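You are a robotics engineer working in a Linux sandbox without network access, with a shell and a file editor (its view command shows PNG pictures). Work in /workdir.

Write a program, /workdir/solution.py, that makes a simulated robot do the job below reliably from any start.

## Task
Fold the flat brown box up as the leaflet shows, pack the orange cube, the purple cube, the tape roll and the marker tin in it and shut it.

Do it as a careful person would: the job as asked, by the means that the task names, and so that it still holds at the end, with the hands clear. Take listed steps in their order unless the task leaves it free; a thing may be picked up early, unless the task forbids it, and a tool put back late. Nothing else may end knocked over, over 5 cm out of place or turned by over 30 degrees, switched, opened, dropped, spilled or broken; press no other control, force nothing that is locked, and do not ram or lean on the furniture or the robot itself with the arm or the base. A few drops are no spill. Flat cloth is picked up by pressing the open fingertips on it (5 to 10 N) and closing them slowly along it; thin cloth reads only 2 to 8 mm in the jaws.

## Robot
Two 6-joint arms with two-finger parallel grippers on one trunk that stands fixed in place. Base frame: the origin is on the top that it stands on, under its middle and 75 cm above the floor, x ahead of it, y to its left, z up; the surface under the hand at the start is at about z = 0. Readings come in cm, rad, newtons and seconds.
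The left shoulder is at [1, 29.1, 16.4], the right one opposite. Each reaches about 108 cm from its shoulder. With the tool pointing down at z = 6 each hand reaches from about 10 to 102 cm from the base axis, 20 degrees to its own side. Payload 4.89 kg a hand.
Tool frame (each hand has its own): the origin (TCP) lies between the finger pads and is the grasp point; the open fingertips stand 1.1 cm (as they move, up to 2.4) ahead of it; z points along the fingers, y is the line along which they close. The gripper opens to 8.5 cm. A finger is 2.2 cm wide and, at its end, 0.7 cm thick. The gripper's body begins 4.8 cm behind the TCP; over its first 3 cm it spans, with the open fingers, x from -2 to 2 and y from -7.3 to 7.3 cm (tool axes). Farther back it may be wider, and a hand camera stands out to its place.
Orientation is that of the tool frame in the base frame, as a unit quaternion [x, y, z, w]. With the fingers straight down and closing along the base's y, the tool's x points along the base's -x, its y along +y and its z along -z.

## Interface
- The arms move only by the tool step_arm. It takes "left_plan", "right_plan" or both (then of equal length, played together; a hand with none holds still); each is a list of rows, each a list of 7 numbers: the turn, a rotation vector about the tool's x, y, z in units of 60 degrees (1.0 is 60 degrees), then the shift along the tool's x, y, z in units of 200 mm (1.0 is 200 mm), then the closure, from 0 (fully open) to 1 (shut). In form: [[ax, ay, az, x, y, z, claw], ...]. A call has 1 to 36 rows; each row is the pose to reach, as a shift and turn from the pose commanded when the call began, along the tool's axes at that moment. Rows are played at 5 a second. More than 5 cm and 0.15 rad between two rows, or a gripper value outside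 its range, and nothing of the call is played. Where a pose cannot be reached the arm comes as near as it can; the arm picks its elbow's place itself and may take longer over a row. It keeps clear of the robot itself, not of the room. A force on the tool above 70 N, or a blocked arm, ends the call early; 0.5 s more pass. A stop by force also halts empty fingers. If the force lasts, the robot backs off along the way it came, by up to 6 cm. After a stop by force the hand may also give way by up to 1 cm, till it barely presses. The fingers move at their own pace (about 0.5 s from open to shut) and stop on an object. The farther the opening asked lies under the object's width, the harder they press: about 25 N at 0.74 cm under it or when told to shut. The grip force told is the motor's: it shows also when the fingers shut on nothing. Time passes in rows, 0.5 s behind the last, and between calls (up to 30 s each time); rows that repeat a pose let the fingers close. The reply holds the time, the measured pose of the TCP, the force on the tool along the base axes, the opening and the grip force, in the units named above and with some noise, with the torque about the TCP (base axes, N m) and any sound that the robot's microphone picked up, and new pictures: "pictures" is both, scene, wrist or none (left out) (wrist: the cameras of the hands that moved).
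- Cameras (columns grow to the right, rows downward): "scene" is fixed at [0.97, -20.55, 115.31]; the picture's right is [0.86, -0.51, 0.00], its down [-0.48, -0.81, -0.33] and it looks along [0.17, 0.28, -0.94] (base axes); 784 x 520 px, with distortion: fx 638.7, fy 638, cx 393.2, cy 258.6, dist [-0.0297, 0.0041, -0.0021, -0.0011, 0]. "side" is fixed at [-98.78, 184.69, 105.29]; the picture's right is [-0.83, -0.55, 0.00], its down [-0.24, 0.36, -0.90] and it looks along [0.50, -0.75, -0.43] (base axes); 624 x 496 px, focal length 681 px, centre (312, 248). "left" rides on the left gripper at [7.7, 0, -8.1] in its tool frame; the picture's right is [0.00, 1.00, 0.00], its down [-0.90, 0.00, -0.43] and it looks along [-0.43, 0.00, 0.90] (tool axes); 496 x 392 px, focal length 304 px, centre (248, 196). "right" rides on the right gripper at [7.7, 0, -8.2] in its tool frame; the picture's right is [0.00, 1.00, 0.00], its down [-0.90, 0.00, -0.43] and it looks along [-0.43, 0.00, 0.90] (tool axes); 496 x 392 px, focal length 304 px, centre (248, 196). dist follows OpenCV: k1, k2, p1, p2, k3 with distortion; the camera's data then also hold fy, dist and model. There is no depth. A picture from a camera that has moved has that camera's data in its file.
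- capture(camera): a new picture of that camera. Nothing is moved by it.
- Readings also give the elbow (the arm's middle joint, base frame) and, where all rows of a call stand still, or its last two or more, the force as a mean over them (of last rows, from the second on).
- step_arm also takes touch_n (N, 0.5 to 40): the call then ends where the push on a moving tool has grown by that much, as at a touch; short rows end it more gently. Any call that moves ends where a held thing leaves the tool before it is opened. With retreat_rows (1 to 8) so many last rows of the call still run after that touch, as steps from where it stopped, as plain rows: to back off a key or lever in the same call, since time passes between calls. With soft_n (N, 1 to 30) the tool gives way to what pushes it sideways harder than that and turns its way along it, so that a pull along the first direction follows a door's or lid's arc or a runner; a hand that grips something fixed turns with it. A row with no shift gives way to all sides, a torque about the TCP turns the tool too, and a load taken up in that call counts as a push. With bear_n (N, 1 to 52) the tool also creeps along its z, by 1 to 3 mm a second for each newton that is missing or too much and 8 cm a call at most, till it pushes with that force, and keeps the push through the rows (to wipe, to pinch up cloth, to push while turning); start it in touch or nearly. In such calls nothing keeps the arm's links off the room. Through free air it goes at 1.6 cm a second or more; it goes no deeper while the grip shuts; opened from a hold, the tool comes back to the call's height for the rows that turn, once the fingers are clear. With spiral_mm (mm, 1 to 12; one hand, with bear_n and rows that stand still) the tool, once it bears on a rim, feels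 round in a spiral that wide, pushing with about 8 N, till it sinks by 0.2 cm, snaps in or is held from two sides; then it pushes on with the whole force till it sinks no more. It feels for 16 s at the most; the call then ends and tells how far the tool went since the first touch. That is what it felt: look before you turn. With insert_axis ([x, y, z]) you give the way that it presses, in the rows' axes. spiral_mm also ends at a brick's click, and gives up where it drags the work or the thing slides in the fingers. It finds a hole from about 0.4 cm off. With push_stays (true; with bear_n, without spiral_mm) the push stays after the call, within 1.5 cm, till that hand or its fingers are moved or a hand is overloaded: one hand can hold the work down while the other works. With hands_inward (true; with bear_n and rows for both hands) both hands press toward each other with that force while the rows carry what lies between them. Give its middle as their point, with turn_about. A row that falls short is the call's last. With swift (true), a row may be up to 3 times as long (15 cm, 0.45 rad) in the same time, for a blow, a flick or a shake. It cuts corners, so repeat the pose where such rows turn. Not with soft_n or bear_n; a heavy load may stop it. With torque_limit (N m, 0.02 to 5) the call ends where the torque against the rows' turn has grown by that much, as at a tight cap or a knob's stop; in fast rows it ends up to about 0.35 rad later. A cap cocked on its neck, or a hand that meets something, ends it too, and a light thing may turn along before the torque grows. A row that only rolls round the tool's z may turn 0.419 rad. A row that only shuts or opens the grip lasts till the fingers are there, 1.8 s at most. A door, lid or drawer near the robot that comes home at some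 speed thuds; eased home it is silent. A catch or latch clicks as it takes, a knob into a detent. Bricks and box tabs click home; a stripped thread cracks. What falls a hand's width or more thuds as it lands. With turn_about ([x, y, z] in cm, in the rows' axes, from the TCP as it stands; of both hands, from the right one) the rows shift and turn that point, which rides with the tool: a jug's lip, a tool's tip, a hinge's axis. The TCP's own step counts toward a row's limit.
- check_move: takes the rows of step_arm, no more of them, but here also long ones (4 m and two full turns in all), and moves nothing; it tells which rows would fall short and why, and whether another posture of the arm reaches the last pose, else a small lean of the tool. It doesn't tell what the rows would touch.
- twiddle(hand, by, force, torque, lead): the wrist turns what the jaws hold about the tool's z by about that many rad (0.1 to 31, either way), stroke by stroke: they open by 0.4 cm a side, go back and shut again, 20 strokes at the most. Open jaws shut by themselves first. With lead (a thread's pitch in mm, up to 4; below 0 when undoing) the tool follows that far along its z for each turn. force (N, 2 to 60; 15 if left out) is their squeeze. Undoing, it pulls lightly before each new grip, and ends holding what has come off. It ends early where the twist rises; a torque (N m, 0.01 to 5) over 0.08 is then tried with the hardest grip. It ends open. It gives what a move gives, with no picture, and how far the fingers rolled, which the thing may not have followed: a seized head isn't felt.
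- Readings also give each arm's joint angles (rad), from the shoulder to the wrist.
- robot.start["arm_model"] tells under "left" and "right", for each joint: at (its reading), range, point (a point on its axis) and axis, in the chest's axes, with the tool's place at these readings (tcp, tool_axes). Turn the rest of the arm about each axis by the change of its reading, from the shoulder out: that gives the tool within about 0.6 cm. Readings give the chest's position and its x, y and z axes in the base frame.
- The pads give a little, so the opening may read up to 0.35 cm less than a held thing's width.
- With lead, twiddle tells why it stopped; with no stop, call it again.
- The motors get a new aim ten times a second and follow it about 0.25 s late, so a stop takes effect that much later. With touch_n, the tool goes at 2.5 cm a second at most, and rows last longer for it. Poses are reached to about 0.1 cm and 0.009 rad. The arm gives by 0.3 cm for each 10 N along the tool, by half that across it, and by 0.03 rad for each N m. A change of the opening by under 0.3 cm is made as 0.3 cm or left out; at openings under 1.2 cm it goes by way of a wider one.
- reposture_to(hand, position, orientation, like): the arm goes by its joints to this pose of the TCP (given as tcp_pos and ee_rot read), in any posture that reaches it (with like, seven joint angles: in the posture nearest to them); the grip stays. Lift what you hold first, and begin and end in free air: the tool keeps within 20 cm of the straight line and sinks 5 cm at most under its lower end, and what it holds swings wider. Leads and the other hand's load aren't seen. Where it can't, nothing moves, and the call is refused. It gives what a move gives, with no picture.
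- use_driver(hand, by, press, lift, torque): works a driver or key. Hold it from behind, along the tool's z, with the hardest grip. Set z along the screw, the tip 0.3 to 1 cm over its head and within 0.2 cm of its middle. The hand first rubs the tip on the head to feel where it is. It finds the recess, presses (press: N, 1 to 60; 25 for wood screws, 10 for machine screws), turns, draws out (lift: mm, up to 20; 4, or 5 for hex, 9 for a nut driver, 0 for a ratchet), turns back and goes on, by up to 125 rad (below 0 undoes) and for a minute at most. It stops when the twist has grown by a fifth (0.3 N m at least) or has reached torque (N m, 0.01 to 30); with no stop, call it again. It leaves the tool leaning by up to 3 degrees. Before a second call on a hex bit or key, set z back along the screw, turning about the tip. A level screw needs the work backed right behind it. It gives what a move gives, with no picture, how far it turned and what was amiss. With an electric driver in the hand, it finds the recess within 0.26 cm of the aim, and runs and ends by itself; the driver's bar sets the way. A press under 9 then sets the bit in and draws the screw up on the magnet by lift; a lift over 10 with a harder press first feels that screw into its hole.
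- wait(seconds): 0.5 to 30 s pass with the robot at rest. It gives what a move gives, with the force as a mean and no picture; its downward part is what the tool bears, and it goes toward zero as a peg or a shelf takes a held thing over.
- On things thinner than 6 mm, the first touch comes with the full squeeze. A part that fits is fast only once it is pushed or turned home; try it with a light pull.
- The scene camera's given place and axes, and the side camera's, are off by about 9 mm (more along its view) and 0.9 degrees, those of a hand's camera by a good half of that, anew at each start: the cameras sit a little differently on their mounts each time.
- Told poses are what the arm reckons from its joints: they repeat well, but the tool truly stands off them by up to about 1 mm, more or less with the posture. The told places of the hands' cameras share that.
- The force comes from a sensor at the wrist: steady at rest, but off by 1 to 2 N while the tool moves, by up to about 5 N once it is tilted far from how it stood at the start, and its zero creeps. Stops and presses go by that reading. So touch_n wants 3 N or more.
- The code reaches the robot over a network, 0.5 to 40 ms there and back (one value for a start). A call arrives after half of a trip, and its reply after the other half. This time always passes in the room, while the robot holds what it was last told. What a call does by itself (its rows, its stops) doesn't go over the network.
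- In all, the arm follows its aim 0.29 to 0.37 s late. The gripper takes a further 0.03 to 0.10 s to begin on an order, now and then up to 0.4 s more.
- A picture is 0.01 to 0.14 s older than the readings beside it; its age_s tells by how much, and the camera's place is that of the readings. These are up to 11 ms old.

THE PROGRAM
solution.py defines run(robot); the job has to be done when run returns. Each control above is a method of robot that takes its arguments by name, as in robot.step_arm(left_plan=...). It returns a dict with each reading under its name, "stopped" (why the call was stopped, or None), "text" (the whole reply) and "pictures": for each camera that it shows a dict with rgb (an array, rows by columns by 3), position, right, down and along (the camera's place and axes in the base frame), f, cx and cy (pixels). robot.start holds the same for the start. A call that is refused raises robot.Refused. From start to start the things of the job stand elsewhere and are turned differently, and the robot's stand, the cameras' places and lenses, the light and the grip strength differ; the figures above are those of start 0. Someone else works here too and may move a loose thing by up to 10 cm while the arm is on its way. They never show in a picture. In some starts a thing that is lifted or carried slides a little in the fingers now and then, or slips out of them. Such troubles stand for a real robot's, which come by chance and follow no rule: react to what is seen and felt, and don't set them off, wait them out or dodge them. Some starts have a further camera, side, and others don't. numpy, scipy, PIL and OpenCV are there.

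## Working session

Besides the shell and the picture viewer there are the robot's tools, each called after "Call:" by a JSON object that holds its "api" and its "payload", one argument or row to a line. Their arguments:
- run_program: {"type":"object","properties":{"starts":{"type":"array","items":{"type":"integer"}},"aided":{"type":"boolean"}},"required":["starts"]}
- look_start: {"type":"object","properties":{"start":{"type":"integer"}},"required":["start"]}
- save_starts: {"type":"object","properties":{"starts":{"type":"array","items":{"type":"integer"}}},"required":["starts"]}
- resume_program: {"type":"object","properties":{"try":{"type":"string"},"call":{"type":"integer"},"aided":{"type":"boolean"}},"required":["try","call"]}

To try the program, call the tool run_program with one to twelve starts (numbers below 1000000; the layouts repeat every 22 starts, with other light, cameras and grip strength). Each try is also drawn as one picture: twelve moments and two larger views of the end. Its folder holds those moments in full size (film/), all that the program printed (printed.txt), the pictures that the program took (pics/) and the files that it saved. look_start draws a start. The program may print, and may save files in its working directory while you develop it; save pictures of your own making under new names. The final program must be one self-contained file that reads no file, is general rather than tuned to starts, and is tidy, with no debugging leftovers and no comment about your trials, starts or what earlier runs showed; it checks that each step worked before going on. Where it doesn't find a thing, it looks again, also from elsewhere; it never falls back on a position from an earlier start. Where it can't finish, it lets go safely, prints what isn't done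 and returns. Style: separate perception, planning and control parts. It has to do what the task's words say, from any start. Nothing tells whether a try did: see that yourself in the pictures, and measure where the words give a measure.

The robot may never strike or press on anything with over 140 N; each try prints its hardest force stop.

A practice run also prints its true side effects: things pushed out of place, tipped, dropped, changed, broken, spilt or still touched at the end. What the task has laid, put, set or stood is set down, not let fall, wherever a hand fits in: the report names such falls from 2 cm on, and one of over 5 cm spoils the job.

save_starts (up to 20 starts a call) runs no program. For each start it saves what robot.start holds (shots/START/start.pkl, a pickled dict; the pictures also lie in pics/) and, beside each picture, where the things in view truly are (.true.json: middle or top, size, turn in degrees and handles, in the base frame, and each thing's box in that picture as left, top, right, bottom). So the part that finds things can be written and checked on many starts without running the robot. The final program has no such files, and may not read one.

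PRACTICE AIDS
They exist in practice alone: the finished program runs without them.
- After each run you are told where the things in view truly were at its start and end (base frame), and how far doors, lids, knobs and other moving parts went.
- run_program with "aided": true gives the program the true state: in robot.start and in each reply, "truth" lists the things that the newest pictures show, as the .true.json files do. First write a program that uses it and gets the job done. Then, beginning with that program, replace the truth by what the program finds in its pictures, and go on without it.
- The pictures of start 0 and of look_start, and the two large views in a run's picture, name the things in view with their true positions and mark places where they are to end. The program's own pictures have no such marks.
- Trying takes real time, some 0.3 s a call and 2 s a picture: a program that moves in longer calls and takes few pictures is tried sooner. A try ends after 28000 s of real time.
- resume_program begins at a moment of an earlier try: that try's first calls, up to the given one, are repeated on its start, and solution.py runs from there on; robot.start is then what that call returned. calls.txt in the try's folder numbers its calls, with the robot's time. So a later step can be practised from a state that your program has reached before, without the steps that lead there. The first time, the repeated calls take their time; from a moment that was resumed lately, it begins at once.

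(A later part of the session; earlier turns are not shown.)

```bash
cd /workdir && sed -n 1,340p src/40_strokes.py
```

```text
# ======================================================================================
# Planning: the strokes that fold the box, in the box's frame
# ======================================================================================
# A role is one hand's share in a stroke: alternative rows of key poses, each with its room toward
# the box and its cost. A helper's `beside` names the worker's key poses that it has to keep clear of.
# A role that `presses` needs the table under its last pose. The arm's links have to miss the stroke's `tall` blocks,
# or those that the role gives for each key pose. A variant's `errand` holds the balls of an arm that is busy
# elsewhere on the table, and that the box must leave room for.
Role = namedtuple("Role", "poses claw rooms costs beside presses tall", defaults=[False, None])
Variant = namedtuple("Variant", "offset work helps hands errand", defaults=[HANDS, None])
Stroke = namedtuple("Stroke", "name variants points tall")
Flap = namedtuple("Flap", "crease outward length offsets pins")  # pins: along the crease and behind it

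SIGN = {"right": 1.0, "left": -1.0}
FLAPS = {"right side": Flap(9.4 * X, X, 5.0, (0, -5, 5), [(0, 16), (-5, 16), (5, 16)]),
         "left side": Flap(-9.4 * X, -X, 5.0, (0, -5, 5), [(0, 16), (-5, 16), (5, 16)]),
         "inner": Flap(-15.2 * Y, -Y, 5.15, (0,), [(0, 18.5), (0, 22)]),
         "flap": Flap(33.7 * Y, Y, 4.0, (0, -5, 5), [(0, 15), (-6, 15), (6, 15), (-6, 11), (6, 11)])}
# Card springs back by about 0.4.
PEAKS = {"side": 152, "ear": 145, "inner": 115, "flap": 112, "wing": 155, "slack wing": 130}
HELD = {"back": 47, "lid": 28, "flap": 172}  # the creases while a hand holds the lid
LET_GO = {"back": 43, "lid": 23, "flap": 104}
SAGGED = {"back": 41, "lid": 18}  # some minutes later
LID_PANELS = ("lid", "flap", "right wing", "left wing")
WALL_CLAW = claw_for(3.4)
FINGER = 0.63  # from the tool's axis to the outer face of the shut fingers
RIM_Y, RIM_Z = -9.55, 5.3
FLOOR_PINS = [(0, -3, CARD), (0, -5.5, CARD), (-5, -4, CARD), (5, -4, CARD)]
SLOTS = np.array([(x, y, CARD) for y in (-3.6, 3.8) for x in (-3.8, 3.8)])
RIDING_WIDTH = 6.4
LID_GRIP = 14.8  # how far from its crease the fingertips hold the lid
# Taking the lid: its slope, the fingertip's depth under its edge, the wrist's lean, and the fingers' opening.
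SQUEEZING = [(120, 0.8, 25, 3.0), (108, 0.8, 12, 3.0), (98, 1.0, 0, 3.0), (92, 1.5, 0, 2.8), (90, 2.1, 0, 2.4),
             (90, 2.9, 0, 1.6), (90, 18.7 - LID_GRIP, 0, 1.1), (89.7, 18.7 - LID_GRIP, 0, 1.0)]


def orientations(facings, leans=(), towards=(), cost=1.0):
    """Orientations with their costs."""
    tilts = [(0, 0)] + list(product(leans, towards))
    return [(upright(facing, lean, toward), cost * lean / 20) for lean, toward in tilts for facing in facings]


PIN_TURNS = orientations(range(0, 360, 45), (12, 24), range(0, 360, 45), 0.5)


def make_role(rows, claw=1.0, beside=None, shapes=(), touching=()):
    """A role from pairs of key poses and cost. Those that would hit the box in one of `shapes` are left out."""
    poses, costs = np.array([poses for poses, _ in rows]), np.array([cost for _, cost in rows])
    blocks = [block for angles in shapes for name, block in raised_blocks(angles).items() if name not in touching]
    gaps = (blocks_distance(gripper_balls(poses, claw), blocks) - RADII[GRIPPER]).min(-1)
    rooms = gaps.min(-1) + 1.2
    free = (rooms > 0) & (gaps[:, 0] > 0.3)
    return Role(poses[free], claw, rooms[free], costs[free], beside)


def tips_at(points, R, claw=1.0):
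    return [at_tip(point, R, claw) for point in points]


def pin_role(points, shapes, beside, touching=(), turns=PIN_TURNS):
    """Pressing on the box with the shut fingers."""
    rows = [(tips_at([np.add(p, 7 * Z), p], R), cost) for p in points for R, cost in turns]
    return make_role(rows, 1.0, beside, shapes, touching)._replace(presses=True)


def tall_blocks(shapes):
    return [(T, half) for angles in shapes for T, half in raised_blocks(angles).values() if T[2, 3] > 7.0]


def make_stroke(name, variants, shapes, sway=(np.eye(4),)):
    """`shapes` are the crease angles that the box goes through, `sway` the ways it may shift meanwhile."""
    points = np.concatenate([apply(T, box_points(angles)) for angles in shapes for T in sway])
    return Stroke(name, variants, points, tall_blocks(shapes))


def flap_point(flap, offset, out, z):
    """The place `out` beyond a flap's crease and `offset` along it."""
    return flap.crease + np.cross(Z, flap.outward) * offset + flap.outward * out + Z * z


def pressing_point(flap, offset, deg):
    """Where the shut fingertips hold a flap folded by this angle."""
    reach, (cos, sin, _) = flap.length - 1.0, heading(deg)
    return flap_point(flap, offset, reach * cos + CARD / 2 * sin + FINGER, reach * sin + CARD / 2 * (1 - cos))


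def flap_stroke(name, angles):
    """Lifts a flat flap by its edge and folds it over. The inner wall then draws the front wall up."""
    flap, peak = FLAPS[name], PEAKS[name.split()[-1]]
    along = np.degrees(np.arctan2(*flap.outward[1::-1])) + np.array([90, -90])
    shapes = [{**angles, name: deg} for deg in (0, 15, 60, 100, peak)]
    shapes += [{**angles, "front": deg} for deg in (15, 45, 90) if name == "inner"]
    variants = []
    for offset in flap.offsets:
        tips = [flap_point(flap, offset, flap.length + 1.5, z) for z in (8, 0)] + [pressing_point(flap, offset, peak)]
        tips += [flap_point(flap, offset, 3.0, flap.length + 4.0)] + [(0, -11, 13), (0, -9.9, 8)] * (name == "inner")
        work = make_role([(tips_at(tips, R), cost + abs(offset) / 20) for R, cost in orientations(along, (10,), along, 2)])
        pins = [flap_point(flap, at, -back, CARD) for at, back in flap.pins if at == offset or name == "flap"]
        variants.append(Variant(offset, work, [pin_role(pins, shapes, range(len(tips)))]))
    return make_stroke(name, variants, shapes)


def ear_signs(name):
    return SIGN[name.split()[0]], 1.0 if "back" in name else -1.0


def ear_path(name, angles, R, count):
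    """The fingertips' way round an ear's crease, from outside the side wall."""
    (sx, sy), radius, peak = ear_signs(name), 4.6, PEAKS["ear"]
    crease_x = 9.4 + 3.0 * heading(angles[PANELS[name].parent])[0]
    normal = heading(peak) * [sx, sy, 0]
    half = 1.1 * abs(normal @ R[:, 0]) + FINGER * abs(normal @ R[:, 1]) + CARD / 2 + 2.2 * max(normal @ R[:, 2], 0)
    sweep = np.radians(np.linspace(-35, peak - np.degrees(np.arcsin(half / radius)), count))
    return np.column_stack([sx * (crease_x - radius * np.sin(sweep)), sy * (9.55 + radius * np.cos(sweep)),
                            np.full(count, 2.0)])


def ear_stroke(name, angles):
    """Sweeps an ear inward. The wrist may only lean outward: fingers that overhang the ear would jam it."""
    sx, sy = ear_signs(name)
    shapes = [{**angles, name: deg} for deg in (0, 45, 90)]
    rows, outward = [], np.degrees(np.arctan2(sy, sx))
    for R, cost in orientations(range(0, 360, 45), (9, 20), outward + np.array([-45, 0, 45]), 2):
        tips = ear_path(name, angles, R, 3)
        rows.append((tips_at([tips[0] + 7 * Z, *tips, tips[1] + 6 * Z], R), cost))
    pins = [(x * sx, y * sy, CARD) for x, y in [(-5, 0), (0, -5), (5, -5), (-5, -5)]]
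    return make_stroke(name, [Variant(0, make_role(rows), [pin_role(pins, shapes, range(5))])], shapes)


def roll_stroke(name, angles):
    """Rolls the inner wall over the ears and pinches it, while the other hand presses its tabs home."""
    shapes = [angles, {**angles, "front": 90, "inner": 30}]
    variants = []
    for x in (5, -5):
        tips = [(x, -19, 12), (x, -17, 7.5), (x, -6.8, 5.8), (x, RIM_Y, 2.0)]
        work = make_role([(tips_at(tips, R), cost) for R, cost in orientations((0, 180), (10,), (0, 180), 2)], 0.6)
        pin = pin_role([(-0.6 * x, 5, CARD), (-x, 3, CARD)], shapes, (0, 2, 3))
        press = pin_role([(-1.2 * x, RIM_Y, RIM_Z)], (), (3,), turns=orientations(range(0, 360, 45), (10,), (0, 180), 2))
        variants.append(Variant(x, work, [pin, press]))
    return make_stroke(name, variants, shapes)


def stands_up(angles):
    return angles["back"] > 10


def behind_lid(angles, deg, depth):
    """A point just behind the lid, `depth` under its far edge, with the lid pushed from rest to this slope.
    A back wall that has been raised before takes its share of the turn."""
    back = angles["back"] + 0.45 * (deg - slope(angles)) * stands_up(angles)
    below = np.interp(deg, [75, 90], [0, 1]) * (heading(deg)[0] * Y + (heading(deg)[1] - 1) * Z) + Z
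    edge = apply(panel_frame("lid", {"back": back, "lid": deg - back}), [0, 33.7, CARD / 2])
    return edge + 0.2 * Y - depth * below


def slope(angles):
    """The lid's angle against the table."""
    return angles["back"] + angles["lid"]


def riding_pose(R, point, lean, width=RIDING_WIDTH):
    """The pose with the inner edge of the rear fingertip at a point and the wrist leaning back."""
    R, rear = turn(-X, lean) @ R, np.sign(R[1, 1])
    return at_tip(point + 0.35 * rear * R[:, 1], R, claw_for(width), rear)


def swing(angles):
    """The slope that the lid needs before the fingers can close over its flap."""
    return 120 if angles["flap"] < 85 else 92


def riding_way(angles):
    """The rear fingertip's places, and the leans, that swing the lid up."""
    start, end = slope(angles), swing(angles)
    degs, lifted = np.linspace(start, end, int(abs(end - start)) // 4 + 2), max(start, 40)
    first = np.interp(start, [0, 8, 30], [0.1, 1.0, 1.8])
    depths = np.interp(degs, [lifted, (lifted + end) / 2, end], [first, 1.2, 0.8])
    return np.array([behind_lid(angles, *both) for both in zip(degs, depths)]), np.interp(degs, [end - 40, end], [10, 25])


def squeezing_poses(R, x, angles):
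    """The poses in which the fingers close over the flap of the lid that they have swung up."""
    return [riding_pose(R, behind_lid(angles, min(deg, swing(angles)), depth) + x * X, lean, width)
            for deg, depth, lean, width in SQUEEZING]


def holding_pose(R, x, angles, lean):
    """The pose of a hand that took the upright lid with orientation R, `x` from its middle."""
    return at_tip(apply(panel_frame("lid", angles), [x, 15 + LID_GRIP, CARD]), turn(-X, lean) @ R)


def raising_pose(R, x, back, squeeze=0.0):
    """The hand leans against the lid's crease, which would otherwise give in place of the back wall's.
    The weaker its grip, the more it has to."""
    angles = {"back": back, "lid": 90 - back + np.interp(back, [0, 50, 82], [0, 2, 4])}
    return holding_pose(R, x, angles, np.interp(back, [30, 82], [0, np.interp(squeeze, [13, 32], [20, 14])]))


LID_GRIPS = [(x, R, cost + abs(x) / 3) for x in (0, -2, 2) for R, cost in orientations((0, 180), (10, 20), (0, 180), 0.6)]


def lid_stroke(name, angles, hands=HANDS, grips=LID_GRIPS):
    """Swings the lid up, takes hold of it and stands the back wall up by it. A lid that has to be taken
    once more is taken in a way that lets the other hand fold the named wing on the spot."""
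    slopes = [deg for deg in (10, 45, 105, 120) if slope(angles) < deg <= swing(angles)]
    shapes = [angles, {**angles, **HELD}] + [{**angles, "back": back, "lid": 90 - back} for back in (0, 90)]
    shapes += [{**angles, "lid": deg - angles["back"]} for deg in slopes]
    (points, leans), variants = riding_way(angles), []
    keys = [(points[0] + [0, 3, 8], leans[0]), (points[0] + [0, 3, 0.5], leans[0])]
    keys += [(points[i], leans[i]) for i in (len(points) // 2, -1)]
    helps = [pin_role(FLOOR_PINS, shapes, (0, 3, 4, 5, 6, 7))]
    if stands_up(angles):
        helps.append(wing_role(name, {**angles, **HELD}))
    for x in dict.fromkeys(grip[0] for grip in grips):
        rows = [([riding_pose(R, point + x * X, lean) for point, lean in keys] + [squeezing_poses(R, x, angles)[2]]
                 + [raising_pose(R, x, 0), raising_pose(R, x, 82), holding_pose(R, x, HELD, 90 - slope(HELD))], cost)
                for at, R, cost in grips if at == x]
        variants.append(Variant(x, make_role(rows, 0.5), helps, hands))
    return make_stroke(name, variants, shapes)


FINGER_CORNERS = np.array([(x, side * y, z) for x in (-1.1, 1.1) for side in (-1, 1)
                           for y, z in ((FINGER, 0), (1.2, -0.7), (1.2, -1.6))])
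HELD_AXES = turn(-X, 90 - slope(HELD))  # from the upright lid to the held one
HELD_GRIP = apply(panel_frame("lid", HELD), [0, 15 + LID_GRIP, CARD])


def wing_point(sign, R, deg):
    """Where the shut fingertips hold a wing of the held lid at an angle.
    Their inner corner bears on it far from its crease, where the push twists the lid least."""
    along, normal = heading(-deg) * [sign, 1, 0], heading(90 - deg) * [sign, 1, 0]
    corners = FINGER_CORNERS @ R.T @ HELD_AXES
    bearing = np.exp(-corners @ (normal + np.interp(deg, [30, 90], [0.5, 0.25]) * along) / 0.2)
    reach = np.interp(deg, [45, 80, 115, 140], [3.3, 2.5, 2.5, 3.0]) - bearing @ (corners @ along) / bearing.sum()
    offset = [8.85 * sign, 0.15, -0.3] + reach * along + (CARD / 2 - (corners @ normal).min()) * normal
    return HELD_GRIP + HELD_AXES @ offset


def wing_role(name, angles):
    sign = SIGN[name.split()[0]]
    turns = orientations(range(0, 360, 45), (15, 30, 45), [270 + sign * deg for deg in (0, 40, 80, 110)], 0.4)
    turns = [(HELD_AXES @ R, cost) for R, cost in turns]
    paths = [([wing_point(sign, R, deg) for deg in (-25, 30, 90, PEAKS["wing"])], R, cost) for R, cost in turns]
    rows = [(tips_at([tips[0] + 6 * Z, *tips], R), cost) for tips, R, cost in paths]
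    return make_role(rows, 1.0, (-1,), [angles], (name,))


def wing_stroke(name, angles, holder, hold):
    """Folds a wing while the other hand holds the lid in the pose `hold`. The box sways meanwhile."""
    variant = Variant(0, make_role([([hold], 0.0)]), [wing_role(name, angles)], (holder,))
    return make_stroke(name, [variant], [angles, {**angles, **LET_GO}], [hinge(HELD_GRIP, Z, deg) for deg in (-4, 4)])


def grasp_poses(name, places, facings, lean):
    """Poses above a good in these places, at it, and halfway. The wrist leans about the line on which the fingers close."""
    good, (cos, sin, _) = GOODS[name], heading(abs(lean))
    depth = (good.height / 2 - 0.35 - 1.1 * sin) / cos
    turns = [upright(facing, lean, facing) for facing in facings]
    poses = np.array([at_tip(place + good.height / 2 * Z + depth * R[:, 2], R, claw_for(good.width))
                      for place in places for R in turns])
    return np.stack([shifted(poses, 9 * Z), poses, shifted(poses, 4.5 * Z)], 1)


def pack_stroke(scene, name):
    """Sets a good down in the box. A variant's offset is the pair of poses in which its hand takes the good up."""
    good, lying, variants = GOODS[name], scene.goods[name], []
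    around = replace(scene, goods={key: T for key, T in scene.goods.items() if key != name})
    slots = [slot for slot in SLOTS if goods_distance(slot, scene.packed) > good.radius + 0.5]
    for hand, lean in product(HANDS, (0, 12, -12, 22, -22)):
        picks = grasp_poses(name, [lying[:3, 3]], yaw_of(lying) + np.arange(0, 360, good.period), lean)
        rooms, balls = arm_room(around, hand, picks, claw_for(good.width + 2.5))
        rooms, beside_box = rooms.min(1), np.nan_to_num((scene.box_distance(balls) - BULK).min((1, 2)))
        best = np.argmax(np.minimum(rooms, AMPLE) + np.clip(beside_box, -1, 2) - 99 * (rooms <= 0))
        if rooms[best] > 0 and slots:
            rows = [(keys, abs(lean) / 5 / good.height) for keys in grasp_poses(name, slots, range(0, 360, 15), lean)]
            role = make_role(rows, claw_for(good.width + 1.2), None, [scene.angles])
            beside = (goods_distance(gripper_balls(role.poses, role.claw), scene.packed) - RADII[GRIPPER]).min((1, 2))
            role = role._replace(rooms=np.minimum(np.minimum(role.rooms, beside + 0.8), rooms[best] + 0.5))
            variants.append(Variant(picks[best], role, [], (hand,), balls[best]))
    return make_stroke(name, variants, [scene.angles])


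# The lid stays shut only if a wing rubs on its side wall, but such a wing would land on that wall. So one wing is
# left slack, and while one finger pushes the lid, the hand rolls until the other finger presses that wing in.
# Stages: the back wall's and the lid's angle, how far above the lid's crease the finger pushes, and the hand's roll.
# The back wall has to stand before the wings come over its ears, so it is first pushed upright by itself.
STANDING = [(60, 30, -1.0, 0), (75, 15, -1.0, 0), (90, 0, -1.0, 0)]
TUCKING = [(68, 22, -1.0, 0), (46, 40, -1.0, 0), (50, 35, 1.3, 0), (73, 36, 3.2, 0), (78, 38, 3.5, 0), (78, 38, 3.5, 58),
           (90, 44, 4.5, 58), (90, 52, 5.2, 55), (90, 58, 5.8, 0)]
SHUTTING = [TUCKING[-1], (90, 66, 6.5, 0), (90, 80, 13, 0), (90, 91, 14, 0)]
STRADDLING_CLAW = claw_for(4.6)
FIRM_WING, SLACK_WING = 88, 71  # the angles that they are left at


def shutting_pose(R, x, back, lid, reach, roll):
    """The pose with the inner fingertip on the lid's outside, `x` from its middle and `reach` from its crease."""
    frame, side = panel_frame("lid", {"back": back, "lid": lid}), np.sign(x)
    R = R @ turn(Z, side * roll)
    corner = R[:, :2] @ (np.tanh(8 * R[:, :2].T @ -frame[:3, 2]) * [1.1, 0.35])
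    corner[0] = R[0, :2] @ [1.1, -0.35 * side]  # the corner that it rolls on must not drag the box sideways
    T = at_tip(apply(frame, [x, 15.0 + reach, 0]) + corner, R, STRADDLING_CLAW, -side)
    return shifted(T, max(0.8 - apply(T, [0, side * 3.0, tip_ahead(STRADDLING_CLAW)])[2], 0) * Z)


def shutting_way(R, x, stages):
    return np.array([shutting_pose(R, x, *stage) for a, b in zip(stages, stages[1:]) for stage in np.linspace(a, b, 5)])


def standing_way(R, x, angles):
    """The hand's way down behind the lid, from there to its crease, and on till the back wall stands.
    It comes in high enough to pass over the tray's rim."""
    back, edge = min(angles["back"], 60), apply(panel_frame("lid", angles), [0, 33.7, 0])
    pushed = shutting_way(R, x, [(back, 90 - back, -1.0, 0), *STANDING])
    near = shifted(pushed[0], [0, 2.0, TRAY_RIM + 0.5])
    behind = shifted(near, max(edge[1] + 4.5 - near[1, 3], 2.0) * Y)
    return np.array([shifted(behind, 7 * Z), behind, near, *pushed])


def shut_stroke(name, angles):
    """Pushes the lid over from behind, on the side of its slack wing. The other hand presses on the front wall
    until that wing is in, and then stands before it as a fence."""
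    passed = [(50, 31), (65, 20), (88, 23), *(stage[:2] for stage in TUCKING[-4:]), (90, 76), (90, 90)]
    shapes = [angles] + [{**angles, "back": back, "lid": lid} for back, lid in passed]
    side = SIGN[min(WINGS, key=angles.get).split()[0]]
    x, rows = 6.0 * side, []
    for lean, outward in ((21, 45), (26, 35), (26, 55)):
        R = upright(90, lean, 90 - side * outward)
        poses = [*standing_way(R, x, angles)[[0, 1, 3, -1]], *(shutting_pose(R, x, *stage) for stage in [*TUCKING[-4:], SHUTTING[-1]])]
        rows.append((poses, (lean - 21) / 20))
    pin = pin_role([(share * x, RIM_Y, RIM_Z) for share in (1, 0.3, -0.5)], shapes[:8], range(8), ["front", "rim", "inner", *EARS])
    fence = [(tips_at([(x, -13.0, 9), (x, -9.95 - (FINGER_CORNERS @ R[1]).max(), 2.5)], R), cost)
             for R, cost in orientations(range(0, 360, 45), (15, 28), (225, 270, 315), 0.3)]
    stages = [shapes[:1]] * 2 + [shapes[1:2], shapes[2:4]] + [[shape] for shape in shapes[4:8] + shapes[-1:]]
    work = make_role(rows, STRADDLING_CLAW)._replace(tall=[tall_blocks(each) for each in stages])
    fence = make_role(fence, 1.0, (7, 8), shapes[7:])._replace(tall=[tall_blocks(shapes[7:])] * 2)
    return make_stroke(name, [Variant(x, work, [pin, fence])], shapes)


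# ======================================================================================
# Planning: which hand does what
```

```bash
cd /workdir && sed -n 341,670p src/40_strokes.py
```

```text
# ======================================================================================
Plan = namedtuple("Plan", "score room stroke hand offset work helps")
AMPLE = 3.0  # more room than this is no gain


def arm_room(scene, hand, poses, claw, tall=()):
    """The room around an arm in these poses, and its balls. `tall` are blocks that its links must miss."""
    q = joints_for(hand, poses)
    balls = balls_of(hand, q, claw)
    room = np.minimum.reduce([own_clearance(hand, q, balls),
                              (scene.furniture_distance(balls[..., 3:, :]) - GIRTH[3:]).min(-1),
                              (blocks_distance(balls[..., ~GRIPPER, :], tall) - BULK[~GRIPPER]).min(-1)])
    return np.nan_to_num(room, nan=-99.0), balls


def role_options(scene, role, hand, tall, bound):
    """The rows of a role that score over `bound` with the box where it lies: numbers, rooms, the arm's balls."""
    poses = scene.box @ role.poses
    q = joints_for(hand, poses)
    with np.errstate(invalid="ignore"):
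        usable = np.abs(np.diff(q, axis=1)).max((1, 2), initial=0.0) < 2.5
    usable &= np.isfinite(q).all((1, 2)) & (np.minimum(role.rooms, AMPLE) - role.costs > bound)
    if role.presses:
        usable &= poses[:, -1, 0, 3] > TABLE_REAR
    rows, rooms = np.flatnonzero(usable), np.minimum(role.rooms, AMPLE)[usable]
    for key in np.roll(range(poses.shape[1]), -1):
        if len(rows):
            blocks = [(scene.box @ T, half) for T, half in (role.tall[key] if role.tall else tall)]
            rooms = np.minimum(rooms, arm_room(scene, hand, poses[rows, key], role.claw, blocks)[0])
            good = rooms - role.costs[rows] > bound
            rows, rooms = rows[good], rooms[good]
    order = np.argsort(role.costs[rows] - rooms, kind="stable")
    return rows[order], rooms[order], balls_of(hand, q[rows[order]], role.claw)


def plan_variant(scene, stroke, variant, hand, bound):
    tall, work, best = stroke.tall, variant.work, None
    rows, rooms, balls = role_options(scene, work, hand, tall, bound)
    helpers = []
    for role in variant.helps if len(rows) else ():
        helpers.append((role, *role_options(scene, role, other(hand), tall, bound)))
        if not len(helpers[-1][1]):
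            return None
    for row, room, keys in list(zip(rows, rooms, balls))[:6]:
        cost, helps, leeway = work.costs[row], [], 0.0
        for role, help_rows, help_rooms, help_balls in helpers:
            if room - cost <= bound:
                break
            apart = np.min([ball_gaps(help_balls, GUARD, keys[key], GUARD).min(1) for key in role.beside], 0)
            both = np.minimum.reduce([apart, scene.trust * apart, help_rooms])
            j = np.argmax(both - role.costs[help_rows] + 0.02 * np.minimum(apart, 8))
            room, leeway = min(room, both[j]), max(leeway, role.costs[help_rows[j]])
            helps.append(role.poses[help_rows[j]])
        if len(helps) == len(helpers) and room - cost - leeway > bound:
            best = Plan(room - cost - leeway, room, stroke, hand, variant.offset, work.poses[row], helps)
            bound = best.score
    return best


def plan_stroke(scene, stroke, bound=-3.0):
    """The best choice of hands and poses for a stroke with the box where it lies; None if none beats `bound`."""
    best = None
    for variant in stroke.variants:
        if variant.errand is not None and (scene.box_distance(variant.errand) - BULK).min() < 1.0:
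            continue
        for hand in variant.hands:
            best = plan_variant(scene, stroke, variant, hand, best.score if best else bound) or best
    return best


# ======================================================================================
# Planning: where the box has to lie, and how it gets there
# ======================================================================================
class Table:
    """The room around the box at every place of a lattice, and the cheapest ways there from where it lies.
    `holding` names a hand that has to come along, and its pose on the box."""
    XS, YS, YAWS = np.arange(6.0, 47), np.arange(-32.0, 35), np.arange(-180.0, 180, 5)
    CELL, RIM, LEVELS = 0.5, 45.0, (0.0, 2 * CARD, 6.0, 13.0)

    def __init__(self, scene, holding=None):
        xs, ys = (np.arange(a[0] - self.RIM, a[-1] + self.RIM, self.CELL) for a in (self.XS, self.YS))
        ground = np.stack([*np.meshgrid(xs, ys, indexing="ij"), np.full((len(xs), len(ys)), 0.5)], -1)
        self.scene, self.holding, self.corner, self.points = scene, holding, ground[0, 0, :2], box_points(scene.angles)
        tray = [] if scene.tray is None else [(scene.tray, np.array([*TRAY_SIZE / 2, 9]))]
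        low = np.minimum(scene.furniture_distance(ground), blocks_distance(ground, tray)) - 0.5
        feet = rod_distance(ground, arm_feet(10.2 if self.points[:, 2].max() > 2 else 8.0))
        post = rod_distance(ground, POST_FOOTPRINT), rod_distance(ground + self.LEVELS[3] * Z, POST[2:]) - 0.5
        high, top = (scene.furniture_distance(ground + level * Z) - 0.5 for level in self.LEVELS[2:])
        layers = [[low], [low, feet, post[0]], [high, feet, post[0]], [top, feet, post[1]]]
        self.maps = np.array([np.min(layer, 0) for layer in layers], np.float32)

    def maps_for(self, points):
        """Pairs of distance map and points. High card passes over the tray. Flat card may lie under the robot's
        feet, as it does at the start, but the middle of the floor has to stay clear of them."""
        points = np.concatenate([points, ring(4.0, 1.0, 12)])
        levels = np.digitize(points[:, 2], self.LEVELS[1:])
        return [(distances, np.unique((points[levels == k, :2] / self.CELL).round(), axis=0) * self.CELL)
                for k, distances in enumerate(self.maps)]

    def holder_room(self, places):
        if self.holding is None:
            return np.full(len(places), 99.0)
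        (hand, hold), tall = self.holding, tall_blocks([self.scene.angles])
        return np.concatenate([arm_room(self.scene, hand, part @ hold, 1.0, [(part @ T, half) for T, half in tall])[0] - 0.7
                               for part in np.array_split(places, len(places) // 2000 + 1)])

    def room_at(self, places, points):
        rooms = []
        for distances, part in self.maps_for(points):
            cells = (apply_all(places, np.column_stack([part, 0 * part[:, 0]]))[..., :2] - self.corner) / self.CELL
            rooms.append(ndimage.map_coordinates(distances, np.moveaxis(cells, -1, 0), order=1, mode="nearest")
                         .min(-1, initial=99.0))
        return np.minimum.reduce([*rooms, self.holder_room(places)])

    def room_all_over(self, points):
        """The room at every place. While its lid lies flat, the box is not turned right round."""
        allowed = stands_up(self.scene.angles) | (np.abs(self.YAWS) <= max(100, abs(yaw_of(self.scene.box)) + 5))
        rooms = np.tile(np.where(allowed, 99, -99).astype(np.float32), (len(self.XS), len(self.YS), 1))
        for (distances, part), k in product(self.maps_for(points), np.flatnonzero(allowed)):
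            room = rooms[..., k].copy()
            for i, j in ((part @ turn(Z, self.YAWS[k])[:2, :2].T + self.RIM) / self.CELL).round().astype(int):
                np.minimum(room, distances[i::2, j::2][:len(self.XS), :len(self.YS)], out=room)
            rooms[..., k] = room
        return rooms

    def place(self, node):
        return planar(self.XS[node[0]], self.YS[node[1]], self.YAWS[node[2]])

    def is_near(self, node):
        distance, angle = gap(self.scene.box, self.place(node))
        return distance + 15 * angle < 1.5

    def explore(self):
        """Finds the effort of sliding the box to each place. Narrow passages count many times over."""
        rooms, box = self.room_all_over(self.points), self.scene.box
        if self.holding is not None:
            rooms[rooms > -2] = np.minimum(rooms[rooms > -2], self.holder_room(np.array([*map(self.place, np.argwhere(rooms > -2))])))
        here = tuple(np.abs(wrap(axis - value)).argmin() for axis, value in
                     zip((self.XS, self.YS, self.YAWS), (*box[:2, 3], yaw_of(box))))
        toll = np.where(rooms >= min(-0.7, rooms[here] - 0.4), 1 + np.maximum(2 - rooms, 0) ** 4, np.inf)
        number, links = np.arange(rooms.size).reshape(rooms.shape), []
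        for step in list(product((1, 0, -1), repeat=3))[:13]:
            a, b = (tuple(slice(max(-s, 0), n - max(s, 0)) for s, n in zip(way, rooms.shape[:2]))
                    for way in (step, np.negative(step)))
            start, end = number[a].ravel(), np.roll(number[b], -step[2], 2).ravel()
            length = np.linalg.norm(np.multiply(step, (1, 1, 1.3))) * (toll.flat[start] + toll.flat[end]) / 2
            free = np.isfinite(length)
            links.append((length[free], start[free], end[free]))
        lengths, starts, ends = map(np.concatenate, zip(*links))
        graph = sparse.csr_matrix((lengths, (starts, ends)), (rooms.size,) * 2)
        effort, self.before = dijkstra(graph, False, number[here], return_predecessors=True)
        self.effort = effort.reshape(rooms.shape)

    def best_place(self, stroke, samples=150):
        """The reachable place where a stroke has most room for little effort: its node and the plan there."""
        rooms, rng = self.room_all_over(stroke.points), np.random.default_rng(0)
        penalty = 0.5 * np.maximum(2.0 - rooms, 0) + 0.01 * self.effort + 0.1 * np.maximum(12 - self.XS, 0)[:, None, None]
        penalty[rooms < 0.3] = np.inf
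        nodes = np.argwhere(np.isfinite(penalty))
        nodes = nodes[rng.permutation(len(nodes))[:samples]]
        found, tried = [(-6.0, None, None)], set()

        def consider(node, bound):
            node = (*np.clip(node[:2], 0, np.array(rooms.shape[:2]) - 1), node[2] % len(self.YAWS))
            if node not in tried and bound + penalty[node] < AMPLE:
                tried.add(node)
                plan = plan_stroke(replace(self.scene, box=self.place(node)), stroke, bound + penalty[node])
                if plan and plan.score - penalty[node] > found[-1][0]:
                    found.append((plan.score - penalty[node], node, plan))
                    found.sort(key=lambda entry: -entry[0])

        for node in sorted(map(tuple, nodes), key=lambda node: penalty[node]):
            consider(node, found[0][0] - 0.7 * (found[0][0] < 1.0))
        for spread in np.linspace(3.0, 0.7, samples if len(found) > 1 else 0):
            node = found[rng.integers(min(len(found) - 1, int(spread + 0.5)))][1]
            consider(node + rng.normal(0, spread, 3).round().astype(int), found[0][0] + 0.05)
        return found[0]

    def best_of(self, strokes):
        """The best place for the first of some strokes that has a good one, or else for any; None if none has room."""
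        best = (-9.0, None, None)
        for stroke in strokes:
            best = max(best, self.best_place(stroke), key=lambda entry: entry[0])
            if best[0] > 1.0:
                break
        if best[2] is None or best[2].room < 1.0:
            best = max([best, self.best_place(strokes[0], 700)], key=lambda entry: entry[0])
        return best if best[2] is not None and best[2].room >= 0 else None

    def way_to(self, node):
        """Places, about 1 cm apart, from where the box lies to a node, straight wherever that is no tighter."""
        numbers = [np.ravel_multi_index(node, self.effort.shape)]
        while self.before[numbers[-1]] >= 0:
            numbers.append(self.before[numbers[-1]])
        stops = [self.scene.box] + [self.place(np.unravel_index(n, self.effort.shape)) for n in numbers[-2::-1] or numbers]
        rooms, way, i = np.minimum(self.room_at(np.array(stops), self.points), 2.0), [stops[0]], 0
        while i < len(stops) - 1:
            for j in range(len(stops) - 1, i, -1):
                distance, angle = gap(stops[i], stops[j])
                line = np.array([blend(stops[i], stops[j], s) for s in np.linspace(0, 1, int(distance + 15 * angle) + 2)])
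                needed = np.interp(np.linspace(i, j, len(line)), range(len(rooms)), rooms) - 0.4
                if j == i + 1 or (self.room_at(line, self.points) >= needed).all():
                    way, i = way + list(line[1:]), j
                    break
        return np.array(way)


def choose_slack_wing(scene):
    """The wing on whose side the hands will have most room to shut the box."""
    def merit(name):
        angles = {**scene.angles, **LET_GO, **SAGGED, **dict.fromkeys(WINGS, FIRM_WING), name: SLACK_WING}
        table = Table(replace(scene, angles=angles, goods={}))
        table.explore()
        return table.best_place(shut_stroke("shut", angles), 700)[0]

    return max(WINGS, key=merit)


def choose_lid_grip(scene):
    """The hand and grip with which the lid can be taken and then kept in hand while both its wings are folded."""
    table, angles, best = Table(scene), {**scene.angles, **HELD}, (-99.0, HANDS, LID_GRIPS)
    table.explore()
    for hand, facing in product(HANDS, (1, -1)):
        grips = [(x, R, cost) for x, R, cost in LID_GRIPS if facing * R[0, 0] > 0]
        score, node, plan = table.best_place(lid_stroke("lid", scene.angles, [hand], grips), 100)
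        if plan is None or plan.room < 0 or score + 0.5 < best[0]:
            continue
        hold = plan.work[-1]
        towing = Table(replace(scene, box=table.place(node), angles=angles), (hand, hold))
        towing.explore()
        merit = min(score + 0.5, *(towing.best_place(wing_stroke(name, angles, hand, hold))[0] for name in WINGS))
        grips = [(x, R, cost) for x, R, cost in grips if np.allclose(holding_pose(R, x, HELD, 90 - slope(HELD)), hold)]
        print('   grip?', plan.hand, plan.offset, plan.work[-1][:3, 0].round(1), round(score, 1), round(merit, 1))
        best = max(best, (merit, [hand], grips), key=lambda entry: entry[0])
        if merit > 0.4:
            break
    return best[1:]


def sliding_role(angles):
    """The grips by which the box can be slid: a pinch on a standing wall, or open fingers on the flat blank."""
    walls = [((9.4 * s, y), 90) for side, s in SIGN.items() if angles[side + " side"] > 55 for y in (-4, 0, 4)]
    walls += [((x, RIM_Y), 0) for x in (-4, 0, 4) if angles["rim"] > 70]
    rows = [(tips_at([(*spot, 10), (*spot, 2.8)], R), cost + 0.8 * (along == 0)) for spot, along in walls
            for R, cost in orientations((along, along + 180), (12, 24), (along, along + 180))]
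    if rows:
        return make_role(rows, WALL_CLAW, None, [angles], [name for name in PANELS if name not in LID_PANELS])
    return make_role([(tips_at([(x, y, 7), (x, y, CARD)], R, 0.0), np.hypot(x, y - 7) / 8) for x in (-4, 0, 4)
                      for y in (-3, 2, 7, 12, 17) for R, _ in orientations(range(0, 360, 45))], 0.0)


def plan_slides(scene, way):
    """The grips that take the box farthest along a way, best first, and the same for half as far.
    Each is a hand, its key poses, its claw, and the number of places."""
    role, tall, best = sliding_role(scene.angles), tall_blocks([scene.angles]), {}
    for hand in HANDS:
        alive, rooms, last = np.arange(len(role.poses)), np.minimum(role.rooms, AMPLE), None
        for count, place in enumerate(way, 1):
            poses = place @ role.poses[alive]
            room = arm_room(scene, hand, poses, role.claw, [(place @ T, half) for T, half in tall])[0].min(1)
            roll = joints_for(hand, poses[:, 1])[:, 5]
            good = (room > 0.5) & (np.abs(roll - (roll if last is None else last)) < 1)
            alive, rooms, last = alive[good], np.minimum(rooms, room)[good], roll[good]
            if not len(alive):
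                break
            scores = 0.25 * count + 2.0 * (count == len(way)) + rooms - role.costs[alive]
            if count > 1 and scores.max() > best.get(hand, [-99.0])[0]:
                best[hand] = scores.max(), hand, role.poses[alive[scores.argmax()]], count
    ranked = sorted(best.values(), key=lambda entry: -entry[0])
    return [(hand, keys, role.claw, max(count // parts, 2)) for parts in (1, 2) for _, hand, keys, count in ranked]


# ======================================================================================
# Planning: where to look from
# ======================================================================================
CAMERA = np.array([7.7, 0, -8.1])
SIGHT = unit([-0.26, 0, 0.97])  # the middle of what the fingers leave free of the picture


def stands_out(eyes, points, angles):
    """Which points have no part of the box, in this shape, before or behind them as seen from each eye."""
    covered = False
    for name, panel in PANELS.items():
        T = np.linalg.inv(panel_frame(name, angles) @ pose(CARD / 2 * Z))
        start, end = apply(T, eyes)[:, None], apply(T, points)
        hit = (start + (end - start) * start[..., 2:] / (start - end)[..., 2:])[..., :2]
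        covered |= ((hit > panel.outline.min(0) - 0.3) & (hit < panel.outline.max(0) + 0.3)).all(-1)
    return ~covered


def telltale_area(box, eyes, shows, shapes):
    """The area by which the outlines of two shapes of the box differ as seen from each eye."""
    eyes, area = apply(np.linalg.inv(box), eyes), 0.0
    for (angles, others), (name, panel) in product((shapes, shapes[::-1]), PANELS.items()):
        frame, middle = panel_frame(name, angles), panel.outline.mean(0)
        if not np.allclose(frame, panel_frame(name, others), atol=0.1):
            points = apply(frame, edge_points(middle + 0.7 * (panel.outline - middle), 2.5, CARD / 2))
            facing = np.abs(unit(points - eyes[:, None]) @ frame[:3, 2])
            telling = stands_out(eyes, points, others) & shows(apply(box, points))
            area += np.ptp(panel.outline, axis=0).prod() * (facing * telling).mean(1)
    return area


def plan_views(scene, hand, q, claw, neighbour, points, distances, shapes):
    """Poses from which a hand's camera sees the points and can tell the first of some shapes of the box
    from the others. They come best first, each with its merit."""
    turns = np.array([upright(facing, lean, facing + toward) for facing in range(0, 360, 30)
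                      for lean, toward in ((0, 0), (15, 0), (18, 90), (18, 180), (18, 270))])
    middle = (points.min(0) + points.max(0)) / 2
    poses = np.array([pose(middle - R @ (CAMERA + distance * SIGHT), R) for R in turns for distance in distances])
    goals = joints_for(hand, poses)
    free = clearance(scene, hand, goals, claw, neighbour) > 2.0
    poses, goals = poses[free], goals[free]
    eyes, own = poses[:, :3, 3] + poses[:, :3, :3] @ CAMERA, balls_of(hand, goals, claw)

    def shows(points):
        rays = (points - eyes[:, None]) @ poses[:, :3, :3] @ turn(Y, -25.5)
        framed = (np.abs(rays[..., 0]) < 0.6 * rays[..., 2]) & (np.abs(rays[..., 1]) < 0.77 * rays[..., 2])
        return framed & ~hidden_by(eyes, points, own, RADII + 0.3) & ~hidden_by(eyes, points, neighbour, RADII + 0.8)

    telling = 1.0
    for shape in shapes[1:]:
        telling = np.minimum(telling, 0.4 + telltale_area(scene.box, eyes, shows, (shapes[0], shape)) / 12)
    merit = telling * shows(points).mean(1) - 0.05 * np.linalg.norm(goals - q, axis=1)
    merit -= 0.004 * np.linalg.norm(eyes - middle, axis=1)
    return [(merit[i], hand, poses[i]) for i in np.argsort(-merit)]
```

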